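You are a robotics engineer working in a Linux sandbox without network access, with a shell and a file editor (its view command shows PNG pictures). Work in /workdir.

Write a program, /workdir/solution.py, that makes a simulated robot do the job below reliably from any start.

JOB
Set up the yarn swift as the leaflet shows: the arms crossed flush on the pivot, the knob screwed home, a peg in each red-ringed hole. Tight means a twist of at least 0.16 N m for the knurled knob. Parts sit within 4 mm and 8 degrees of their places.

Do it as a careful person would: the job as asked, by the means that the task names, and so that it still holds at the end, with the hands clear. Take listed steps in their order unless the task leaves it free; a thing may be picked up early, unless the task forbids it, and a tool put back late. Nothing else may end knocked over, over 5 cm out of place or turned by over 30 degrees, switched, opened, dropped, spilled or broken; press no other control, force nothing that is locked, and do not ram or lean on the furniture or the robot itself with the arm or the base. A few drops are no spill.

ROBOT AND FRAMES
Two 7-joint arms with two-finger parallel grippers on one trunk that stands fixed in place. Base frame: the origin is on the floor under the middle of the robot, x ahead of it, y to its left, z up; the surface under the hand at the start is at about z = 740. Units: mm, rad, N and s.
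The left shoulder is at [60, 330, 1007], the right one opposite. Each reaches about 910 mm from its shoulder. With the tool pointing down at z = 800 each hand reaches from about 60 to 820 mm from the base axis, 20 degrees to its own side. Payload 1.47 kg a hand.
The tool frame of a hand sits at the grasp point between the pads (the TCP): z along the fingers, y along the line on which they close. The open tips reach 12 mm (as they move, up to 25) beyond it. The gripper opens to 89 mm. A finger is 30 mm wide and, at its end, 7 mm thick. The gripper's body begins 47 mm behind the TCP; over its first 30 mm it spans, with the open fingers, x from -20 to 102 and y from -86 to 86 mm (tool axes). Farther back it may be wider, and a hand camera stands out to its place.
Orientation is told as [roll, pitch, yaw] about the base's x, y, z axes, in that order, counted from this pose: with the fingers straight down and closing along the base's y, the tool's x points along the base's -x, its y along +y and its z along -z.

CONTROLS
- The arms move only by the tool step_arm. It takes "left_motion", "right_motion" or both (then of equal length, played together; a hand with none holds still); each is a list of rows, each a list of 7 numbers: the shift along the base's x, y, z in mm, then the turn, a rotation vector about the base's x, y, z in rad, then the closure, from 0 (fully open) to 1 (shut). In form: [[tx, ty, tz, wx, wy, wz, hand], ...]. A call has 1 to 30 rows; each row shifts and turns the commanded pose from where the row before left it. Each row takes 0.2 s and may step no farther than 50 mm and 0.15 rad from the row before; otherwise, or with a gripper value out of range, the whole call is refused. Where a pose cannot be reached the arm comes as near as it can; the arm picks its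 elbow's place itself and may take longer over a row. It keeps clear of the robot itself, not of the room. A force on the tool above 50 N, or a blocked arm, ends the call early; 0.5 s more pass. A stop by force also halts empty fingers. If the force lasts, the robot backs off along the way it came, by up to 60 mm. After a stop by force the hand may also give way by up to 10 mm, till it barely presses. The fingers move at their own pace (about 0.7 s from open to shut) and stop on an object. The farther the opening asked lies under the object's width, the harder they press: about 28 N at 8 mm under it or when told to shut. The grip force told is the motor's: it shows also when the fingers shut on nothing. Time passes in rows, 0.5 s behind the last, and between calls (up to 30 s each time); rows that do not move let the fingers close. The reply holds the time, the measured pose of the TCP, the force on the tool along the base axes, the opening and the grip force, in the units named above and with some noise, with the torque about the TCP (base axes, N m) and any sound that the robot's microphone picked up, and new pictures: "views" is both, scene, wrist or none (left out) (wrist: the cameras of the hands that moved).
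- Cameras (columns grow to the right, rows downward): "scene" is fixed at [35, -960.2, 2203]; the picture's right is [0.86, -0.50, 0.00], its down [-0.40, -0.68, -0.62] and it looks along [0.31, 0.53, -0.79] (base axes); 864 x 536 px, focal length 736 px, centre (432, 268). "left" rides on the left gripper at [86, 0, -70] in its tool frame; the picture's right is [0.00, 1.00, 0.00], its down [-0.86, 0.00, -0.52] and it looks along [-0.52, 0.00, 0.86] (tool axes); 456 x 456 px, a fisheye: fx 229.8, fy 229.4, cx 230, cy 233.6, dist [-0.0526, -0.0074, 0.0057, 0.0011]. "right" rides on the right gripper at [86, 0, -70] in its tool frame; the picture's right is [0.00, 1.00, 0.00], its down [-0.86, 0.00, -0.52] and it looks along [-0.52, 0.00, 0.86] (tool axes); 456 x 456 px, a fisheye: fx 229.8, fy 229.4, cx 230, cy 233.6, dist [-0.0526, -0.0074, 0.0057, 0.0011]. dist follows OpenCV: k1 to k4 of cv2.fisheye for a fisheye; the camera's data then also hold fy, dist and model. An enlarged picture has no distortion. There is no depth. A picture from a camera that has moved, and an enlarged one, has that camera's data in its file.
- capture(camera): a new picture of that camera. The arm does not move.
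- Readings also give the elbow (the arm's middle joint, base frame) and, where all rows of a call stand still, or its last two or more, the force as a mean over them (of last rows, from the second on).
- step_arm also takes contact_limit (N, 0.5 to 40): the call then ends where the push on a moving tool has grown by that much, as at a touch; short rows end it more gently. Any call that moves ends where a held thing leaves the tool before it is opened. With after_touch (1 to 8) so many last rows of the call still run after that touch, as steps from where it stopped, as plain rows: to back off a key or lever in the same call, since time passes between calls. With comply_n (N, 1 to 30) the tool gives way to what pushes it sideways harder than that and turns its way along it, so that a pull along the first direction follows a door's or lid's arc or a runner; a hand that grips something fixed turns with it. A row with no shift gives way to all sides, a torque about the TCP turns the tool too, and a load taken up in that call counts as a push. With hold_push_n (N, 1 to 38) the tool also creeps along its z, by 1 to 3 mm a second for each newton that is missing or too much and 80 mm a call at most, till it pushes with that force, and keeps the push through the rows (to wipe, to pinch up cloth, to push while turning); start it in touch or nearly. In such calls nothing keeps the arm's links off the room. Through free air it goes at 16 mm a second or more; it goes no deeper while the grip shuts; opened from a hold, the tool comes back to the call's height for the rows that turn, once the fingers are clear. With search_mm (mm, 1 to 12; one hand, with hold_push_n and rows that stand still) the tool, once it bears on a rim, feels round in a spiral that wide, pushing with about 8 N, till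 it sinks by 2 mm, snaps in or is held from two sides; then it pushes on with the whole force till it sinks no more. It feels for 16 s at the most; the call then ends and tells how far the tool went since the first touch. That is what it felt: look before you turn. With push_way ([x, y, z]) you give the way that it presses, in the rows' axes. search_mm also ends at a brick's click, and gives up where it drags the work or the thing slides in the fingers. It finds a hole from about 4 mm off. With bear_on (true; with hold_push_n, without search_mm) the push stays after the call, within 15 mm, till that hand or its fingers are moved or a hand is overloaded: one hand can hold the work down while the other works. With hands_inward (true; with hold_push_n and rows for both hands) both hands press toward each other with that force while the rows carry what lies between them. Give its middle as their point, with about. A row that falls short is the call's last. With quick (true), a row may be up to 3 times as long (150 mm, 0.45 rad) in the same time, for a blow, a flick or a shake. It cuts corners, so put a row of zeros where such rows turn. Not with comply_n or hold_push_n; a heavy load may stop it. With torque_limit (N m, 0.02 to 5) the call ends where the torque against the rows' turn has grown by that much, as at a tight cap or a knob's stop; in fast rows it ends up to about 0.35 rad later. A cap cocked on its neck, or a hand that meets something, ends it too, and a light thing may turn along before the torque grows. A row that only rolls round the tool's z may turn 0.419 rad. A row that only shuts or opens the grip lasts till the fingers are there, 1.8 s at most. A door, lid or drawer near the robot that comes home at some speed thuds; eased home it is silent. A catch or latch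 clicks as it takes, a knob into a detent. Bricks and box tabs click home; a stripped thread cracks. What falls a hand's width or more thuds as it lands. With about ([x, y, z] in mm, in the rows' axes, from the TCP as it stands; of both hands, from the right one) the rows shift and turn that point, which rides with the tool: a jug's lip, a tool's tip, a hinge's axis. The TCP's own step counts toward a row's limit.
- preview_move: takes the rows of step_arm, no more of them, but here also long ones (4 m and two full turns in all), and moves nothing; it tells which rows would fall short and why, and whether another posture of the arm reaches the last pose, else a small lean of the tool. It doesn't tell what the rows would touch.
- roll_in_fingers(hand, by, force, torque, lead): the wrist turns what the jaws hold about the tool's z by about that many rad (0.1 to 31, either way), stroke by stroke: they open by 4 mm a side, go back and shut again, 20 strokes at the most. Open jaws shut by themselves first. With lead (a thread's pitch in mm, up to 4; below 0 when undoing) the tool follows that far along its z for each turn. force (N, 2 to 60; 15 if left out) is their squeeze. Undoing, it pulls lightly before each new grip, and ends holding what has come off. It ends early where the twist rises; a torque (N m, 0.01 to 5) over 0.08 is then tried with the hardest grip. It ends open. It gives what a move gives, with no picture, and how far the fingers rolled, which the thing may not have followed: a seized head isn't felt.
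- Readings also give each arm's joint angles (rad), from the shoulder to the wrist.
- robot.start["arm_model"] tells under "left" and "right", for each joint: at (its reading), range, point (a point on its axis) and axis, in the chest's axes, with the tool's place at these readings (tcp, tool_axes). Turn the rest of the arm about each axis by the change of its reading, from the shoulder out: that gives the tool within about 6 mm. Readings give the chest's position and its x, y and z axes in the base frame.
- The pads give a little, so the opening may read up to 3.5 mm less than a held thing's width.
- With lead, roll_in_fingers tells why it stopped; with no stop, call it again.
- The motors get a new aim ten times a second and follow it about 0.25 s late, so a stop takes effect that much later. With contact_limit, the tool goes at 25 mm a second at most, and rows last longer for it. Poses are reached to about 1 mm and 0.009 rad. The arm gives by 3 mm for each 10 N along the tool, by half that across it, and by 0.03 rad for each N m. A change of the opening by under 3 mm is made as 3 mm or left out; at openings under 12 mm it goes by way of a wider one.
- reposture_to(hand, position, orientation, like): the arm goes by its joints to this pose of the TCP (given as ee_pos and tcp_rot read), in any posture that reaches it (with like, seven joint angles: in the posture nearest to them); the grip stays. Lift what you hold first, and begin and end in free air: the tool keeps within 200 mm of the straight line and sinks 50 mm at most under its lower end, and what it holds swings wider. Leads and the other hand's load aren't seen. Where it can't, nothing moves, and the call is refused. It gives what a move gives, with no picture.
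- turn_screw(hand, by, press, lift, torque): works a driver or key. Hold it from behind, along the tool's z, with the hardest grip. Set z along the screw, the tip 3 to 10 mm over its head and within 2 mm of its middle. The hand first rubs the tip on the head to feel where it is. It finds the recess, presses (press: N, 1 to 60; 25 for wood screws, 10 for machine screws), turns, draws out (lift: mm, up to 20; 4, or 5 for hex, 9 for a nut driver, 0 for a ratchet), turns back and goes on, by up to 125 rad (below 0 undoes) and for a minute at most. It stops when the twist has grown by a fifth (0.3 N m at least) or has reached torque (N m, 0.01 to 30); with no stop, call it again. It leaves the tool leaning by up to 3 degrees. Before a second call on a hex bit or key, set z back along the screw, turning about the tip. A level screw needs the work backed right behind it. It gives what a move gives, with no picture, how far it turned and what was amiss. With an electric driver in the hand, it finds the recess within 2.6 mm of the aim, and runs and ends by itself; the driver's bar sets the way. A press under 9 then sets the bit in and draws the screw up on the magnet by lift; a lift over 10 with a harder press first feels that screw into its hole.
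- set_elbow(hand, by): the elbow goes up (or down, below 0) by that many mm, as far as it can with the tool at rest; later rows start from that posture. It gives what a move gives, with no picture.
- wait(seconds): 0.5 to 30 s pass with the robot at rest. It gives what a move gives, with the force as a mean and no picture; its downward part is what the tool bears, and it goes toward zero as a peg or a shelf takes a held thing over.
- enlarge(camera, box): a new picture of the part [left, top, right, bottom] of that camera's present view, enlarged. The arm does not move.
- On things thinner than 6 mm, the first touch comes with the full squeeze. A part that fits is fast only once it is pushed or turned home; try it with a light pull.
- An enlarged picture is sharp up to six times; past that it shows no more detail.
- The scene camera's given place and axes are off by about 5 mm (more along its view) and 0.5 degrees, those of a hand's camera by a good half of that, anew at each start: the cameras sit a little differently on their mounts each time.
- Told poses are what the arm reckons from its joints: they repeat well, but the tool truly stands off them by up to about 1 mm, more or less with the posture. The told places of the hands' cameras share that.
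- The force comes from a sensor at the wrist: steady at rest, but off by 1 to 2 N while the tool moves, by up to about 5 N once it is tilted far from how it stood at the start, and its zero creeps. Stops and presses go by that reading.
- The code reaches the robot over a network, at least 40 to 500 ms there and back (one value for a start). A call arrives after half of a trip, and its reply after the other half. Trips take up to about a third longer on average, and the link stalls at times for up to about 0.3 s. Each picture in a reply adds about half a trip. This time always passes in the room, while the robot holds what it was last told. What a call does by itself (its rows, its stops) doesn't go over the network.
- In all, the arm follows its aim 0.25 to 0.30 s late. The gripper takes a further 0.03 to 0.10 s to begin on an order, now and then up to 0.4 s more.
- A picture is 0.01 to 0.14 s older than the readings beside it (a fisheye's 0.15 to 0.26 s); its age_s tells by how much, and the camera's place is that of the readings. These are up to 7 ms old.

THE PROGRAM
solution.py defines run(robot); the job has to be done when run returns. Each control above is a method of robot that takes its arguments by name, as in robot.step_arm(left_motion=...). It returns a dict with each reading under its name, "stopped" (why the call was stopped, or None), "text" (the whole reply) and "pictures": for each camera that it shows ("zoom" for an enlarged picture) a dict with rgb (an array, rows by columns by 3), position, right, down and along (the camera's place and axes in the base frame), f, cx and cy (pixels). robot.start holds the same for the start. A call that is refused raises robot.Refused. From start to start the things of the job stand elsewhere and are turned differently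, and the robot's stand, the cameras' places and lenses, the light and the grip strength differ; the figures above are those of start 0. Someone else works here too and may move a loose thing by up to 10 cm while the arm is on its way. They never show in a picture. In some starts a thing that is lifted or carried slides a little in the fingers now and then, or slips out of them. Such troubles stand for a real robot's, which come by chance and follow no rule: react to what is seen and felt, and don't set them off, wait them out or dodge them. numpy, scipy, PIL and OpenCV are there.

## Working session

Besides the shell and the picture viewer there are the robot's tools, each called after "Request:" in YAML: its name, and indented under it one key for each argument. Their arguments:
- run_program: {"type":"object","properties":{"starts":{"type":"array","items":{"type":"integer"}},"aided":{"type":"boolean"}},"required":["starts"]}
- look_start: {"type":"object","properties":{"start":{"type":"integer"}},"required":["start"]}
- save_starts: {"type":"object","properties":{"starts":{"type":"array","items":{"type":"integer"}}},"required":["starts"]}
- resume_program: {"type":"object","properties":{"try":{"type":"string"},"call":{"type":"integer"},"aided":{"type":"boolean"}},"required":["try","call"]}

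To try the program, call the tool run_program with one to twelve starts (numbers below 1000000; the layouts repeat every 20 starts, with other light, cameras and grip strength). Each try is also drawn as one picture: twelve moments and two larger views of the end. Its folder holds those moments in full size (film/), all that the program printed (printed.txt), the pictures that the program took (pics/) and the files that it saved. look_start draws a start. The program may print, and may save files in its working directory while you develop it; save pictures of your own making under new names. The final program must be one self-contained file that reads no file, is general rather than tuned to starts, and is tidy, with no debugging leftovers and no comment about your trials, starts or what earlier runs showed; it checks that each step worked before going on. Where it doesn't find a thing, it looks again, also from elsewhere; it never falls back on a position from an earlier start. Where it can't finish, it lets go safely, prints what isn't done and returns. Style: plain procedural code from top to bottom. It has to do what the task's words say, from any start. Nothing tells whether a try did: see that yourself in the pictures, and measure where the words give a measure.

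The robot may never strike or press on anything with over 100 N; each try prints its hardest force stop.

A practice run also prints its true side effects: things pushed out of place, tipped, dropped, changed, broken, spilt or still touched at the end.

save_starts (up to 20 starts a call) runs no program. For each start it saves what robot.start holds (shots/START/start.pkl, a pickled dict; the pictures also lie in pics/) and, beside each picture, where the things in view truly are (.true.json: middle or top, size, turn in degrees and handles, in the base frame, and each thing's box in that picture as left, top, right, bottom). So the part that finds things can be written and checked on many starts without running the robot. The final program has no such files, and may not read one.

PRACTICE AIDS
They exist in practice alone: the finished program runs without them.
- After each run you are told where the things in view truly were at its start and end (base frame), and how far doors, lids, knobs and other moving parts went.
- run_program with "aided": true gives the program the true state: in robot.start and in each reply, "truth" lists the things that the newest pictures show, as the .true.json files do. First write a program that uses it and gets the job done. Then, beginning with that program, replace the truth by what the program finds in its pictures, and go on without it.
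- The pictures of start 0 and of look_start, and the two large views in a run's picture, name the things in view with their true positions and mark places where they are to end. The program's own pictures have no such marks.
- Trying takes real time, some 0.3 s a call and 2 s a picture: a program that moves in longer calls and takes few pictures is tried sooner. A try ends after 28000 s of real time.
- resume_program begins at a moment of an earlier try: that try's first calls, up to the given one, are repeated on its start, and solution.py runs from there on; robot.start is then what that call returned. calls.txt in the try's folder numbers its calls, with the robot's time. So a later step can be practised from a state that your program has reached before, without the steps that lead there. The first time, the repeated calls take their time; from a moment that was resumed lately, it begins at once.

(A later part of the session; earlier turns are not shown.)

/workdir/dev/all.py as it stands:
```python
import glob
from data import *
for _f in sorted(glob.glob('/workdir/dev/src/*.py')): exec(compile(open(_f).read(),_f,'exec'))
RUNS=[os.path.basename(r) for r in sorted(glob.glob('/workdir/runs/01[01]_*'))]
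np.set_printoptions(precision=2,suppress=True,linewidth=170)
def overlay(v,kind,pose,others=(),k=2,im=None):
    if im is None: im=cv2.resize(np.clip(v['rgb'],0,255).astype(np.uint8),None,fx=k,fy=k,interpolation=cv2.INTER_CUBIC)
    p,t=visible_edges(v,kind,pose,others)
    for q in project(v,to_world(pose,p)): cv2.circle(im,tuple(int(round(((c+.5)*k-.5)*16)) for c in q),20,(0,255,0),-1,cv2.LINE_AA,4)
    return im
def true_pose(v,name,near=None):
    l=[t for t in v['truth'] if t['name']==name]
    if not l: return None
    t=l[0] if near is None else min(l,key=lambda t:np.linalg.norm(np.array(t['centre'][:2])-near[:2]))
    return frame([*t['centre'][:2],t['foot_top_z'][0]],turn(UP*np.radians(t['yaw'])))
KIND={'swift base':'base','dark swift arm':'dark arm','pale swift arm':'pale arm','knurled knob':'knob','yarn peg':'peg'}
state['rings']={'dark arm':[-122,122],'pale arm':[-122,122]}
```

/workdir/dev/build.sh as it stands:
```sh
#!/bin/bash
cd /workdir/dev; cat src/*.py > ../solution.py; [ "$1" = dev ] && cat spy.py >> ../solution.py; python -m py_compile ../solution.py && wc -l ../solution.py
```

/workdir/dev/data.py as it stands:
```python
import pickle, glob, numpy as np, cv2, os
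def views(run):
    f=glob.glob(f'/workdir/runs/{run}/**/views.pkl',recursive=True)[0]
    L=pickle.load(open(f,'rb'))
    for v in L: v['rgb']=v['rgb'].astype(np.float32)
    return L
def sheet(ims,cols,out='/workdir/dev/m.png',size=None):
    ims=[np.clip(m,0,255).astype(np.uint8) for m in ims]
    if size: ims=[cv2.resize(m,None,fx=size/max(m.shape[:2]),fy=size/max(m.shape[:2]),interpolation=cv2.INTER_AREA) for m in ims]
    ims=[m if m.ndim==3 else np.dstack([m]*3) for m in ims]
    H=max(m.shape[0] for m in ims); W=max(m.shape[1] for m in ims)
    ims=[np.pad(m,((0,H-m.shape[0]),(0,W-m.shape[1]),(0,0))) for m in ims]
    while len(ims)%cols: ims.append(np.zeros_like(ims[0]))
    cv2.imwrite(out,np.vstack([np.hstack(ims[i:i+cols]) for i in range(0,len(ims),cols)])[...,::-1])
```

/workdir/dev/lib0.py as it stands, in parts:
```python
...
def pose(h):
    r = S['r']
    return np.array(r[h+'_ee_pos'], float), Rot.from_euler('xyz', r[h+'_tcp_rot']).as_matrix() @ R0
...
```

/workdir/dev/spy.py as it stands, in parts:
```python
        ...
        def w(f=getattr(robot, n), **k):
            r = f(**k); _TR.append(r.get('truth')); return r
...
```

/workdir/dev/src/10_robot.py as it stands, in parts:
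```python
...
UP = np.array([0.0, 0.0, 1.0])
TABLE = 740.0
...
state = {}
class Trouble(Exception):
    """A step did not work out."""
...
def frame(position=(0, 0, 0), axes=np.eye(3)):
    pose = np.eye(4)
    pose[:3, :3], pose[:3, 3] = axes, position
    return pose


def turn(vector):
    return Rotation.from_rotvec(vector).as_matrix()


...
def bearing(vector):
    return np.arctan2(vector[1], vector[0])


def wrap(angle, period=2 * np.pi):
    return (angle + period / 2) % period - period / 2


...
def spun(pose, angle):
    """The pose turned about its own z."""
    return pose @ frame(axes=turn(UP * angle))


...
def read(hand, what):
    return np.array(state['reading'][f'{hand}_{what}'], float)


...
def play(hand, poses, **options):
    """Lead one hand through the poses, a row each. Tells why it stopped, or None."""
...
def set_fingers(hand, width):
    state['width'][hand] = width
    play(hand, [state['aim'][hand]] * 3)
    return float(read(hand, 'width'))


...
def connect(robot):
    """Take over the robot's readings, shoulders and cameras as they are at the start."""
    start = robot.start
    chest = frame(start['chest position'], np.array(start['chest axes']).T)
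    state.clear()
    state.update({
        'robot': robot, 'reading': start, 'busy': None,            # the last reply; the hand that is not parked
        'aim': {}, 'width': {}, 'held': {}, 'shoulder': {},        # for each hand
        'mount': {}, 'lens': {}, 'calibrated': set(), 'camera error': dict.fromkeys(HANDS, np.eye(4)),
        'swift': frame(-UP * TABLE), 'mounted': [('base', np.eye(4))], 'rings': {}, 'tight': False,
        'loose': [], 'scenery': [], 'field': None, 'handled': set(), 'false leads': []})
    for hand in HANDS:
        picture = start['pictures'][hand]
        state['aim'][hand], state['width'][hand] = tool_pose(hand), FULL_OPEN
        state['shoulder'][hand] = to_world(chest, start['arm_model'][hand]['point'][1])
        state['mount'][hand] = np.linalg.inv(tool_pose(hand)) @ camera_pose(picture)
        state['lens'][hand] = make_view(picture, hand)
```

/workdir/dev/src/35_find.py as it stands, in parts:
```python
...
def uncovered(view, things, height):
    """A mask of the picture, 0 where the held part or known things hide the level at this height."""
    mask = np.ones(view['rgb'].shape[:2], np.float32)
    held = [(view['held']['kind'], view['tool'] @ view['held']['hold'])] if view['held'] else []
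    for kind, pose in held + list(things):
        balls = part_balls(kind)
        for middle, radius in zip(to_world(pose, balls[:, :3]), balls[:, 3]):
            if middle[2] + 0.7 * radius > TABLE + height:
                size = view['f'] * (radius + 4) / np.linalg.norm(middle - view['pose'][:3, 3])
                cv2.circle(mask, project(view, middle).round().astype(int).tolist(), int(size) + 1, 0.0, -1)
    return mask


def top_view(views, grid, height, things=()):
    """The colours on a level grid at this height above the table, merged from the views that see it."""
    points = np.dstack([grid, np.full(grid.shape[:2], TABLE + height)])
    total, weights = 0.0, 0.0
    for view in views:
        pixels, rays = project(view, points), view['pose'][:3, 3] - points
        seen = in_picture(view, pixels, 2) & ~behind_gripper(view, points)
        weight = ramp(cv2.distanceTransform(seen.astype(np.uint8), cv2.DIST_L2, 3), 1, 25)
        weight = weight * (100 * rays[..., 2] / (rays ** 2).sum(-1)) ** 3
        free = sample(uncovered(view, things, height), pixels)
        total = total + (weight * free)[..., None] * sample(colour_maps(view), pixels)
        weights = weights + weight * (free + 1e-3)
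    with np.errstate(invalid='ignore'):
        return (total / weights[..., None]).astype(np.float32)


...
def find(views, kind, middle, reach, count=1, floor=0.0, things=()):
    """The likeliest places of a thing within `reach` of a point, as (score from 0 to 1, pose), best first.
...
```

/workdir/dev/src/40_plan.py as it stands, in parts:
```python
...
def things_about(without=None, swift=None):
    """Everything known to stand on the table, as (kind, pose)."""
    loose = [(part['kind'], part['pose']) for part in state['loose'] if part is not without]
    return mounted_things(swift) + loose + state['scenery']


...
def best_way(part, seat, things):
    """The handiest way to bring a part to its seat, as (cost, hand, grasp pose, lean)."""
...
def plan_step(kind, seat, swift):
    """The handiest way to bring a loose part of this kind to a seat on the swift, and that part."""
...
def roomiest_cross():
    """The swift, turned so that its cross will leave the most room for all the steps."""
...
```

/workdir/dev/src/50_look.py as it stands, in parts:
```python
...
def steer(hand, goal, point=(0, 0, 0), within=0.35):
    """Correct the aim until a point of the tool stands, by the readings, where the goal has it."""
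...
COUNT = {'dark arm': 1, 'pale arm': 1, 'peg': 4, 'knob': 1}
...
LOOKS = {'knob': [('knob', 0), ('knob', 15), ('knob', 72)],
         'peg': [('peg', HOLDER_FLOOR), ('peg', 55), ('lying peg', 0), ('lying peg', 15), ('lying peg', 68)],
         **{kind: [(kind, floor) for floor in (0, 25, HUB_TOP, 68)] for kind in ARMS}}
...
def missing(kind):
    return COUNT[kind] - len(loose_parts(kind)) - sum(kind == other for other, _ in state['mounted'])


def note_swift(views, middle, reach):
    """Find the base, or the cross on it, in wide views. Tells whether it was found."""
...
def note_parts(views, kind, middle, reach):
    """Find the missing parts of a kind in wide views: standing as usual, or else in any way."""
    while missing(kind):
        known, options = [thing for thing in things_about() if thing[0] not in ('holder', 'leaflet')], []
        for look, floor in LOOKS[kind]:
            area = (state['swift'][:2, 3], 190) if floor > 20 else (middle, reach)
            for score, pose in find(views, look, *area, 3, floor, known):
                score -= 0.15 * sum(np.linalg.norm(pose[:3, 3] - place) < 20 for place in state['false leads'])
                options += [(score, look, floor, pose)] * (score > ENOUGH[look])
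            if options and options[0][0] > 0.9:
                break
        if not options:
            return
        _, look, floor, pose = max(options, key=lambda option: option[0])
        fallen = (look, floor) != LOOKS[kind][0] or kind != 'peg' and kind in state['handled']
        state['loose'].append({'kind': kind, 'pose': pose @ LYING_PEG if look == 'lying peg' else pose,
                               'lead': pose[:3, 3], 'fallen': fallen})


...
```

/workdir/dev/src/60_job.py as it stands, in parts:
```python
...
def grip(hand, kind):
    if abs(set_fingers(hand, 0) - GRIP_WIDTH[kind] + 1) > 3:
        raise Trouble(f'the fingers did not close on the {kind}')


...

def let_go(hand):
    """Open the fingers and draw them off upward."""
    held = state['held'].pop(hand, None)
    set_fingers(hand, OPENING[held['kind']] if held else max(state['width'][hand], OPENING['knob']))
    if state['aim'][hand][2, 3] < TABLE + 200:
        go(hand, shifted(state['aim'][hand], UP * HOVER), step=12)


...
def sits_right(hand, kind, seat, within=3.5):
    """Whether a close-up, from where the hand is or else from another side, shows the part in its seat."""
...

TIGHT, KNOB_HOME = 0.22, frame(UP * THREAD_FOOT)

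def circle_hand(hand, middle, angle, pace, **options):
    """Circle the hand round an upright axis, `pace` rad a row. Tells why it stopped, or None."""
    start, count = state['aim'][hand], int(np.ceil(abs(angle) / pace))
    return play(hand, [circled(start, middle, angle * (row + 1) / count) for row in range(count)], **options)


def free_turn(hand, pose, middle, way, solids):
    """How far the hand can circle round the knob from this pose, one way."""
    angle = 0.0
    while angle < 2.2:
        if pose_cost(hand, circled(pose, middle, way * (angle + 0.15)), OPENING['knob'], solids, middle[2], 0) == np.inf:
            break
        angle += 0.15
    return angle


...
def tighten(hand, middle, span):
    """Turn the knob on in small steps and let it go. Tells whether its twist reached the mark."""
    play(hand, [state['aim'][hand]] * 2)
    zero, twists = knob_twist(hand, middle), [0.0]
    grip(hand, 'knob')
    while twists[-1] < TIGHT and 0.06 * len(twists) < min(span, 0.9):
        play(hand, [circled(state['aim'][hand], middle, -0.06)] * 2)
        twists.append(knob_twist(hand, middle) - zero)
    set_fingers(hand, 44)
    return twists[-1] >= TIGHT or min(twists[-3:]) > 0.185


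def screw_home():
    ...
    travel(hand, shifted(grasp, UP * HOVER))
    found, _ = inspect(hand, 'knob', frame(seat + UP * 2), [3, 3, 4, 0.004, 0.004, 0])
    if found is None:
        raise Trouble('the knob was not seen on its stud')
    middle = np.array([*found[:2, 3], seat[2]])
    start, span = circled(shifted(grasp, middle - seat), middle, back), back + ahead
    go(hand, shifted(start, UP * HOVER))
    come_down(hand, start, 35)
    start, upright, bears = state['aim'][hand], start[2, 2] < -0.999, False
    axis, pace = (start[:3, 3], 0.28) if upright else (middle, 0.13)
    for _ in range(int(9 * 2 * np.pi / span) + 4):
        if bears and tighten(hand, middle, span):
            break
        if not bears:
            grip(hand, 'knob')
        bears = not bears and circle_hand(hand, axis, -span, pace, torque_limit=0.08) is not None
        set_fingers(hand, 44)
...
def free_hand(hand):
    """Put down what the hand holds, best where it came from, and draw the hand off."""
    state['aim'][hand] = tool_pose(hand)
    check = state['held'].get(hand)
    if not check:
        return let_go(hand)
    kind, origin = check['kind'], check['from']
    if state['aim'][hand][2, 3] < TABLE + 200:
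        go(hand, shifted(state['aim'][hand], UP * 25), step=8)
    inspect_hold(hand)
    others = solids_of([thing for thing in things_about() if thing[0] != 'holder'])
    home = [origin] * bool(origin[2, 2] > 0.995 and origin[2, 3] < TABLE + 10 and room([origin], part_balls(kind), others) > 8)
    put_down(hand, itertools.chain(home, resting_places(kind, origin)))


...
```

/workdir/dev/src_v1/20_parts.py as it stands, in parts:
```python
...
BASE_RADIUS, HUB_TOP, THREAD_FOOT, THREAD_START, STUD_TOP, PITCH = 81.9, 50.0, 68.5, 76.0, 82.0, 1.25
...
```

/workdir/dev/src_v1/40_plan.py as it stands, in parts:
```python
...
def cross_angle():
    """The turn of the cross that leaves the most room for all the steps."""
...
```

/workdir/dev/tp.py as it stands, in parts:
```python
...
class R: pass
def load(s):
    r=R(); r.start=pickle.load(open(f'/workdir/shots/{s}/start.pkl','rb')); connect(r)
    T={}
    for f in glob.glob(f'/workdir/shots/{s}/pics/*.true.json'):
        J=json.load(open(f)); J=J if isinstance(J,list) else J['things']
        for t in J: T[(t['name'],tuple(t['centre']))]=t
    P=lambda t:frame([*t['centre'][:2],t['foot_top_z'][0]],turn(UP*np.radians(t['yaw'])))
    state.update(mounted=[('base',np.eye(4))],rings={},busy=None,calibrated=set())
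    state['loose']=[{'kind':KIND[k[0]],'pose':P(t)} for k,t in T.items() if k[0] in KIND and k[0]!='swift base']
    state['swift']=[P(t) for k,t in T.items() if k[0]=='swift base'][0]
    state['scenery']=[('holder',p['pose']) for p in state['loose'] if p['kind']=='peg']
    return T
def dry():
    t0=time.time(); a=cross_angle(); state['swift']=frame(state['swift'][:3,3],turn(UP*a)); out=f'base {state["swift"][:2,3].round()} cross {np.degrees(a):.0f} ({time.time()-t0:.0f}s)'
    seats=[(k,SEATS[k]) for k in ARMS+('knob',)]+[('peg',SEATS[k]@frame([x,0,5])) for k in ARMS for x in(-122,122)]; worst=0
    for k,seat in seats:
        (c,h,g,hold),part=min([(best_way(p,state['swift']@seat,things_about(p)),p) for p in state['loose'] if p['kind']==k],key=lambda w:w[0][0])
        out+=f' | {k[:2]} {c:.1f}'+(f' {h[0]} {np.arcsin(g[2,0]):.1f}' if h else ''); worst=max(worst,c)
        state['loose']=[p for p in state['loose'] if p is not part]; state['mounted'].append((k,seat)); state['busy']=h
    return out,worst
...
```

```bash
cd /workdir && python - <<'EOF'
p='dev/src/60_job.py'; s=open(p).read()
old=s[s.index("    start, upright, bears = state"):s.index("    let_go(hand)\n    if not sits_right(hand, 'knob', KNOB_HOME")]
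new='''    start, bears = state['aim'][hand], False
    for _ in range(int(9 * 2 * np.pi / span) + 4):
        if not bears:
            grip(hand, 'knob')
            bears = roll_hand(hand, middle, -span, torque_limit=0.08) is not None
            set_fingers(hand, CLEAR_OF_KNOB)
        elif tighten(hand, middle, span):
            break
        else:
            bears = False
        turned = wrap(bearing(start[:3, 0]) - bearing(state['aim'][hand][:3, 0]) - span / 2) + span / 2
        roll_hand(hand, middle, turned)
        steer(hand, start, within=0.8)
    else:
        raise Trouble('the knob would not get tight')
'''
s=s.replace(old,new).replace("    set_fingers(hand, 44)\n    return twists","    set_fingers(hand, CLEAR_OF_KNOB)\n    return twists")
s=s.replace("TIGHT, KNOB_HOME = 0.22, frame(UP * THREAD_FOOT)","TIGHT, CLEAR_OF_KNOB, KNOB_HOME = 0.22, 44.0, frame(UP * THREAD_FOOT)")
s=s.replace('''def free_turn(''','''def roll_hand(hand, middle, angle, **options):
    """Turn the hand round the knob: an upright hand only needs to roll. Tells why it stopped, or None."""
    start, count = state['aim'][hand], int(np.ceil(abs(angle) / 0.3))
    if start[2, 2] > -0.999:
        return circle_hand(hand, middle, angle, 0.13, **options)
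    return play(hand, [spun(start, -angle * (row + 1) / count) for row in range(count)], **options)


def free_turn(''')
s=s.replace("""    check = state['held'].get(hand)
    if not check:
        return let_go(hand)
    kind, origin = check['kind'], check['from']
""","""    if hand not in state['held']:
        return let_go(hand)
    kind, origin = state['held'][hand]['kind'], state['held'][hand]['from']
""")
open(p,'w').write(s)
p='dev/tp.py'; s=open(p).read()
s=s.replace("    state.update(mounted=[('base',np.eye(4))],rings={},busy=None,calibrated=set())\n","")
s=s.replace("'pose':P(t)} for","'pose':P(t),'fallen':False} for")
s=s.replace("a=cross_angle(); state['swift']=frame(state['swift'][:3,3],turn(UP*a));","state['swift']=roomiest_cross(); a=bearing(state['swift'][:3,0]);")
s=s.replace("""min([(best_way(p,state['swift']@seat,things_about(p)),p) for p in state['loose'] if p['kind']==k],key=lambda w:w[0][0])""","plan_step(k,seat,state['swift'])")
open(p,'w').write(s)
EOF
cat > dev/ts.py <<'EOF'
# offline: note_parts on logged survey views; and best scores of every look once all is known
from all import *
import pickle,sys,time,tp
for run in sys.argv[1:]:
    run=glob.glob(f'/workdir/runs/{run}*')[0]
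    if os.path.exists(run+'/log.pkl'): V=[dict(v,rgb=v['rgb'].astype(np.float32)) for v in pickle.load(open(run+'/log.pkl','rb'))['finds'][:10]]
    else: V=[v for v in views(os.path.basename(run)) if v['tag']=='survey']
    r=tp.R(); r.start=pickle.load(open('/workdir/shots/0/start.pkl','rb')); connect(r); t0=time.time()
    m,re=[560,100],[420,750]; note_swift(V,m,re)
    for k in COUNT: note_parts(V,k,m,re)
    out=f"{run[-10:]} miss {[missing(k) for k in COUNT]} fallen {sum(p['fallen'] for p in state['loose'])} {time.time()-t0:.0f}s |"; t0=time.time()
    known=things_about()
    for k in ('dark arm','pale arm','knob','peg'):
        for look,floor in LOOKS[k]:
            s,p=find(V,look,*((state['swift'][:2,3],190) if floor>20 else (m,re)),1,floor,known)[0]
            if s>0.42: out+=f' {look}{floor:.0f} {s:.2f}@{p[0,3]:.0f},{p[1,3]:.0f}'
    print(out,f'{time.time()-t0:.0f}s')
EOF
cd dev; python ts.py 016 017_start0 017_start2 017_start3 017_start9 010_start12 010_start5 011_start4 011_start7 & (python tp.py | cut -c1-200 > /tmp/tp.txt); wait; cat /tmp/tp.txt
```

```text
016_start1 miss [0, 0, 0, 0] fallen 0 6s | dark arm0 0.96@632,199 pale arm0 0.96@701,301 knob0 0.68@857,316 knob15 0.73@701,-272 peg7 0.54@725,808 lying peg0 0.47@761,841 lying peg15 0.67@752,199 10s
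017_start0 miss [0, 0, 0, 0] fallen 0 7s | dark arm0 0.83@578,130 pale arm0 0.94@620,229 knob0 0.67@464,226 knob15 0.68@686,-362 peg7 0.54@581,751 lying peg0 0.51@653,832 lying peg15 0.61@692,148 10s
017_start2 miss [0, 0, 0, 0] fallen 0 6s | dark arm0 0.90@530,259 pale arm0 0.96@497,166 pale arm25 0.44@509,166 knob0 0.75@347,133 knob15 0.73@641,-209 peg7 0.56@578,844 peg55 0.68@329,-146 lying peg15 0.68@413,250 10s
017_start3 miss [0, 0, 0, 0] fallen 0 6s | dark arm0 0.94@476,244 pale arm0 0.98@476,343 knob0 0.69@323,370 knob15 0.76@581,-80 peg7 0.56@581,850 peg55 0.51@398,232 lying peg15 0.73@353,250 10s
017_start9 miss [0, 0, 0, 0] fallen 0 7s | dark arm0 0.85@479,118 pale arm0 0.92@638,292 knob0 0.66@791,298 knob15 0.65@359,-167 peg7 0.55@575,799 lying peg0 0.54@593,826 lying peg15 0.67@359,124 9s
0 base [ 557. -120.] cross 40 (2s) | da 1.2 r 0.0 | pa 1.3 l 0.0 | kn 1.0 r 0.0 | pe 0.7 r 0.0 | pe 1.0 r 0.0 | pe 0.7 r 0.0 | pe 0.5 r 0.0
1 base [606. -17.] cross -143 (2s) | da 1.2 l 0.0 | pa 0.9 l 0.0 | kn 1.2 r 0.0 | pe 1.7 l 0.2 | pe 1.0 r 0.0 | pe 0.7 r 0.0 | pe 0.8 r 0.0
2 base [461.  -2.] cross 166 (2s) | da 1.5 l 0.0 | pa 1.5 r 0.0 | kn 0.7 r 0.0 | pe 0.8 r 0.0 | pe 0.8 r 0.0 | pe 0.9 l 0.0 | pe 0.6 l 0.0
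3 base [337.  72.] cross -144 (3s) | da 1.4 r 0.0 | pa 1.8 l -0.3 | kn 1.0 l 0.0 | pe 0.7 l 0.0 | pe 0.7 l 0.0 | pe 0.9 r 0.0 | pe 0.5 r 0.0
4 base [ 475. -150.] cross 59 (3s) | da 1.2 r 0.0 | pa 1.4 l 0.0 | kn 1.2 r 0.0 | pe 0.7 r 0.0 | pe 0.7 r 0.0 | pe 0.7 r 0.0 | pe 0.8 r 0.0
5 base [638.  85.] cross 134 (3s) | da 1.4 l 0.0 | pa 1.2 l 0.0 | kn 0.9 l 0.0 | pe 1.9 l 0.4 | pe 1.4 l 0.2 | pe 1.7 l 0.4 | pe 0.9 r 0.0
6 base [596.  72.] cross -48 (2s) | da 1.0 l 0.0 | pa 1.0 l 0.0 | kn 1.5 r 0.2 | pe 1.1 r 0.2 | pe 1.2 r 0.2 | pe 0.7 r 0.0 | pe 1.1 l 0.0
7 base [646. -89.] cross 37 (3s) | da 1.3 r 0.0 | pa 1.6 r 0.2 | kn 1.0 r 0.0 | pe 0.7 r 0.0 | pe 2.2 l 0.4 | pe 1.6 r 0.2 | pe 0.6 r 0.0
8 base [449. -82.] cross 46 (3s) | da 1.4 r 0.0 | pa 1.7 l -0.3 | kn 1.1 r 0.0 | pe 0.7 r 0.0 | pe 0.8 r 0.0 | pe 0.7 r 0.0 | pe 0.5 r 0.0
9 base [541. -70.] cross -138 (2s) | da 1.0 r 0.0 | pa 1.2 l 0.0 | kn 1.0 l 0.0 | pe 1.4 r 0.0 | pe 0.7 r 0.0 | pe 0.6 r 0.0 | pe 0.6 r 0.0
10 base [595.  38.] cross -45 (2s) | da 1.2 l 0.0 | pa 1.2 l 0.0 | kn 1.8 r 0.2 | pe 0.7 r 0.0 | pe 1.1 r 0.2 | pe 0.7 r 0.0 | pe 1.3 l 0.2
11 base [578.  55.] cross -138 (1s) | da 1.2 r 0.0 | pa 1.3 l 0.0 | kn 1.3 r 0.0 | pe 1.2 l 0.0 | pe 0.7 l 0.0 | pe 1.1 r 0.0 | pe 1.1 r 0.2
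12 base [548. 367.] cross 6 (1s) | da 1.5 l -0.3 | pa 1.6 l -0.3 | kn 0.7 l 0.0 | pe 0.8 l 0.0 | pe 0.8 l 0.0 | pe 0.7 l 0.0 | pe 0.8 l 0.0
13 base [546.   6.] cross -146 (3s) | da 1.2 r 0.0 | pa 1.3 l 0.0 | kn 0.8 l 0.0 | pe 1.5 l 0.2 | pe 1.0 r 0.0 | pe 0.7 r 0.0 | pe 0.6 r 0.0
14 base [ 641. -174.] cross -137 (2s) | da 1.0 r 0.0 | pa 1.1 r 0.0 | kn 1.8 r 0.2 | pe 1.6 r 0.2 | pe 0.6 r 0.0 | pe 0.5 r 0.0 | pe 1.0 r 0.0
15 base [555. -22.] cross -139 (3s) | da 1.1 l 0.0 | pa 1.2 l 0.0 | kn 1.5 r 0.0 | pe 1.5 r 0.2 | pe 0.7 r 0.0 | pe 0.6 r 0.0 | pe 0.6 r 0.0
16 base [ 605. -118.] cross 16 (1s) | da 1.2 r 0.0 | pa 1.5 l 0.0 | kn 1.1 r 0.0 | pe 0.7 r 0.0 | pe 1.8 r -0.3 | pe 0.7 r 0.0 | pe 0.6 r 0.0
17 base [ 461. -203.] cross -52 (1s) | da 1.2 l 0.0 | pa 1.5 r 0.0 | kn 2.2 r -0.3 | pe 0.6 r 0.0 | pe 0.7 r 0.0 | pe 0.8 r 0.0 | pe 0.8 r 0.0
18 base [ 721. -114.] cross 46 (5s) | da 1.6 r 0.2 | pa 2.4 r 0.6 | kn 2.0 r -0.3 | pe 0.6 r 0.0 | pe 2.7 r 0.6 | pe 2.3 r 0.4 | pe 0.7 r 0.0
19 base [ 714. -182.] cross -173 (2s) | da 1.6 r 0.2 | pa 3.0 r 0.6 | kn 1.6 r 0.2 | pe 2.7 r 0.6 | pe 0.7 r 0.0 | pe 1.1 r 0.2 | pe 1.0 r 0.0Traceback (most recent call last):
  File "/workdir/dev/ts.py", line 9, in <module>
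    m,re=[560,100],[420,750]; note_swift(V,m,re)
                              ~~~~~~~~~~^^^^^^^^
  File "/workdir/dev/src/50_look.py", line 88, in note_swift
    score, pose = find(views, kind, middle, reach, floor=floor)[0]
                  ~~~~^^^^^^^^^^^^^^^^^^^^^^^^^^^^^^^^^^^^^^^^^
  File "/workdir/dev/src/35_find.py", line 102, in find
    tops = {height: np.moveaxis(top_view(views, grid, floor + height, things), -1, 0).copy()
                                ~~~~~~~~^^^^^^^^^^^^^^^^^^^^^^^^^^^^^^^^^^^^^
  File "/workdir/dev/src/35_find.py", line 53, in top_view
    free = sample(uncovered(view, things, height), pixels)
                  ~~~~~~~~~^^^^^^^^^^^^^^^^^^^^^^
  File "/workdir/dev/src/35_find.py", line 34, in uncovered
    held = [(view['held']['kind'], view['tool'] @ view['held']['hold'])] if view['held'] else []
                                                                            ~~~~^^^^^^^^
KeyError: 'held'
```

```bash
cd /workdir && python - <<'EOF'
p='dev/src/35_find.py'; s=open(p).read()
s=s.replace("0 where the held part or known things hide the level at this height.","0 where it shows the held part or whatever of the things rises above a height.")
s=s.replace("if middle[2] + 0.7 * radius > TABLE + height:","if middle[2] + radius > TABLE + height:")
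s=s.replace("def top_view(views, grid, height, things=()):","def top_view(views, grid, height, things=(), floor=0.0):")
s=s.replace("uncovered(view, things, height), pixels)","uncovered(view, things, max(floor + 3, height - 25)), pixels)")
s=s.replace("top_view(views, grid, floor + height, things)","top_view(views, grid, floor + height, things, floor)")
open(p,'w').write(s)
p='dev/ts.py'; s=open(p).read()
s=s.replace("V=[v for v in views","V=[dict(v,held=None) for v in views")
open(p,'w').write(s)
EOF
cd dev; python ts.py 016 017_start0 017_start2 017_start3 017_start9 & python ts.py 010_start12 010_start5 011_start4 011_start7 011_start8 ; wait; ./build.sh dev
```

```text
016_start1 miss [0, 0, 0, 0] fallen 0 7s | knob0 0.63@617,835 knob15 0.63@611,823 peg7 0.54@725,808 lying peg0 0.47@761,841 lying peg15 0.49@752,829 11s
017_start0 miss [0, 0, 0, 0] fallen 0 7s | knob0 0.64@515,775 knob15 0.63@512,769 peg7 0.54@581,751 lying peg0 0.51@653,832 lying peg15 0.56@650,823 11s
017_start2 miss [0, 0, 0, 0] fallen 0 6s | pale arm0 0.47@536,769 pale arm25 0.44@509,166 knob0 0.58@731,-623 knob15 0.49@731,-623 peg7 0.56@578,844 peg55 0.68@329,-146 11s
017_start3 miss [0, 0, 0, 0] fallen 0 6s | pale arm0 0.48@539,772 knob0 0.57@737,-623 knob15 0.50@737,-623 peg7 0.56@581,850 peg55 0.51@398,232 11s
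017_start9 miss [0, 0, 0, 0] fallen 0 8s | pale arm0 0.46@530,715 knob0 0.61@506,826 knob15 0.59@509,844 peg7 0.55@575,799 lying peg0 0.54@593,826 lying peg15 0.52@590,817 10s
10_start12 miss [0, 0, 0, 0] fallen 0 6s | pale arm25 0.57@440,544 knob0 0.57@698,655 knob15 0.57@689,652 peg7 0.72@254,568 11s
010_start5 miss [0, 0, 0, 0] fallen 0 6s | pale arm0 0.49@593,820 knob0 0.54@767,619 knob15 0.52@752,607 peg7 0.50@434,310 10s
011_start4 miss [0, 0, 0, 0] fallen 0 8s | knob0 0.63@515,802 knob15 0.62@512,793 peg7 0.57@575,757 lying peg0 0.47@557,847 lying peg15 0.43@554,844 10s
011_start7 miss [0, 0, 0, 0] fallen 0 8s | knob0 0.62@569,781 knob15 0.65@611,772 peg7 0.56@680,808 peg55 0.43@470,-284 lying peg0 0.47@707,787 lying peg15 0.52@698,766 11s
011_start8 miss [0, 0, 0, 0] fallen 0 8s | pale arm0 0.47@530,718 knob0 0.61@506,835 knob15 0.56@503,826 peg7 0.62@575,802 lying peg0 0.53@596,835 lying peg15 0.57@590,829 10s
1577 ../solution.py
```

```bash
cd /workdir && python - <<'EOF'
p='dev/src/50_look.py'; s=open(p).read()
s=s.replace("""                options += [(score""","""                score -= 0.001 * np.linalg.norm(pose[:2, 3] - np.clip(pose[:2, 3], *state['field']))
                options += [(score""")
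open(p,'w').write(s)
p='dev/src/10_robot.py'; s=open(p).read()
s=s.replace("'field': None,","'field': ([140, -650], [980, 850]),")
open(p,'w').write(s)
EOF
dev/build.sh dev
```

```text
1578 ../solution.py
```

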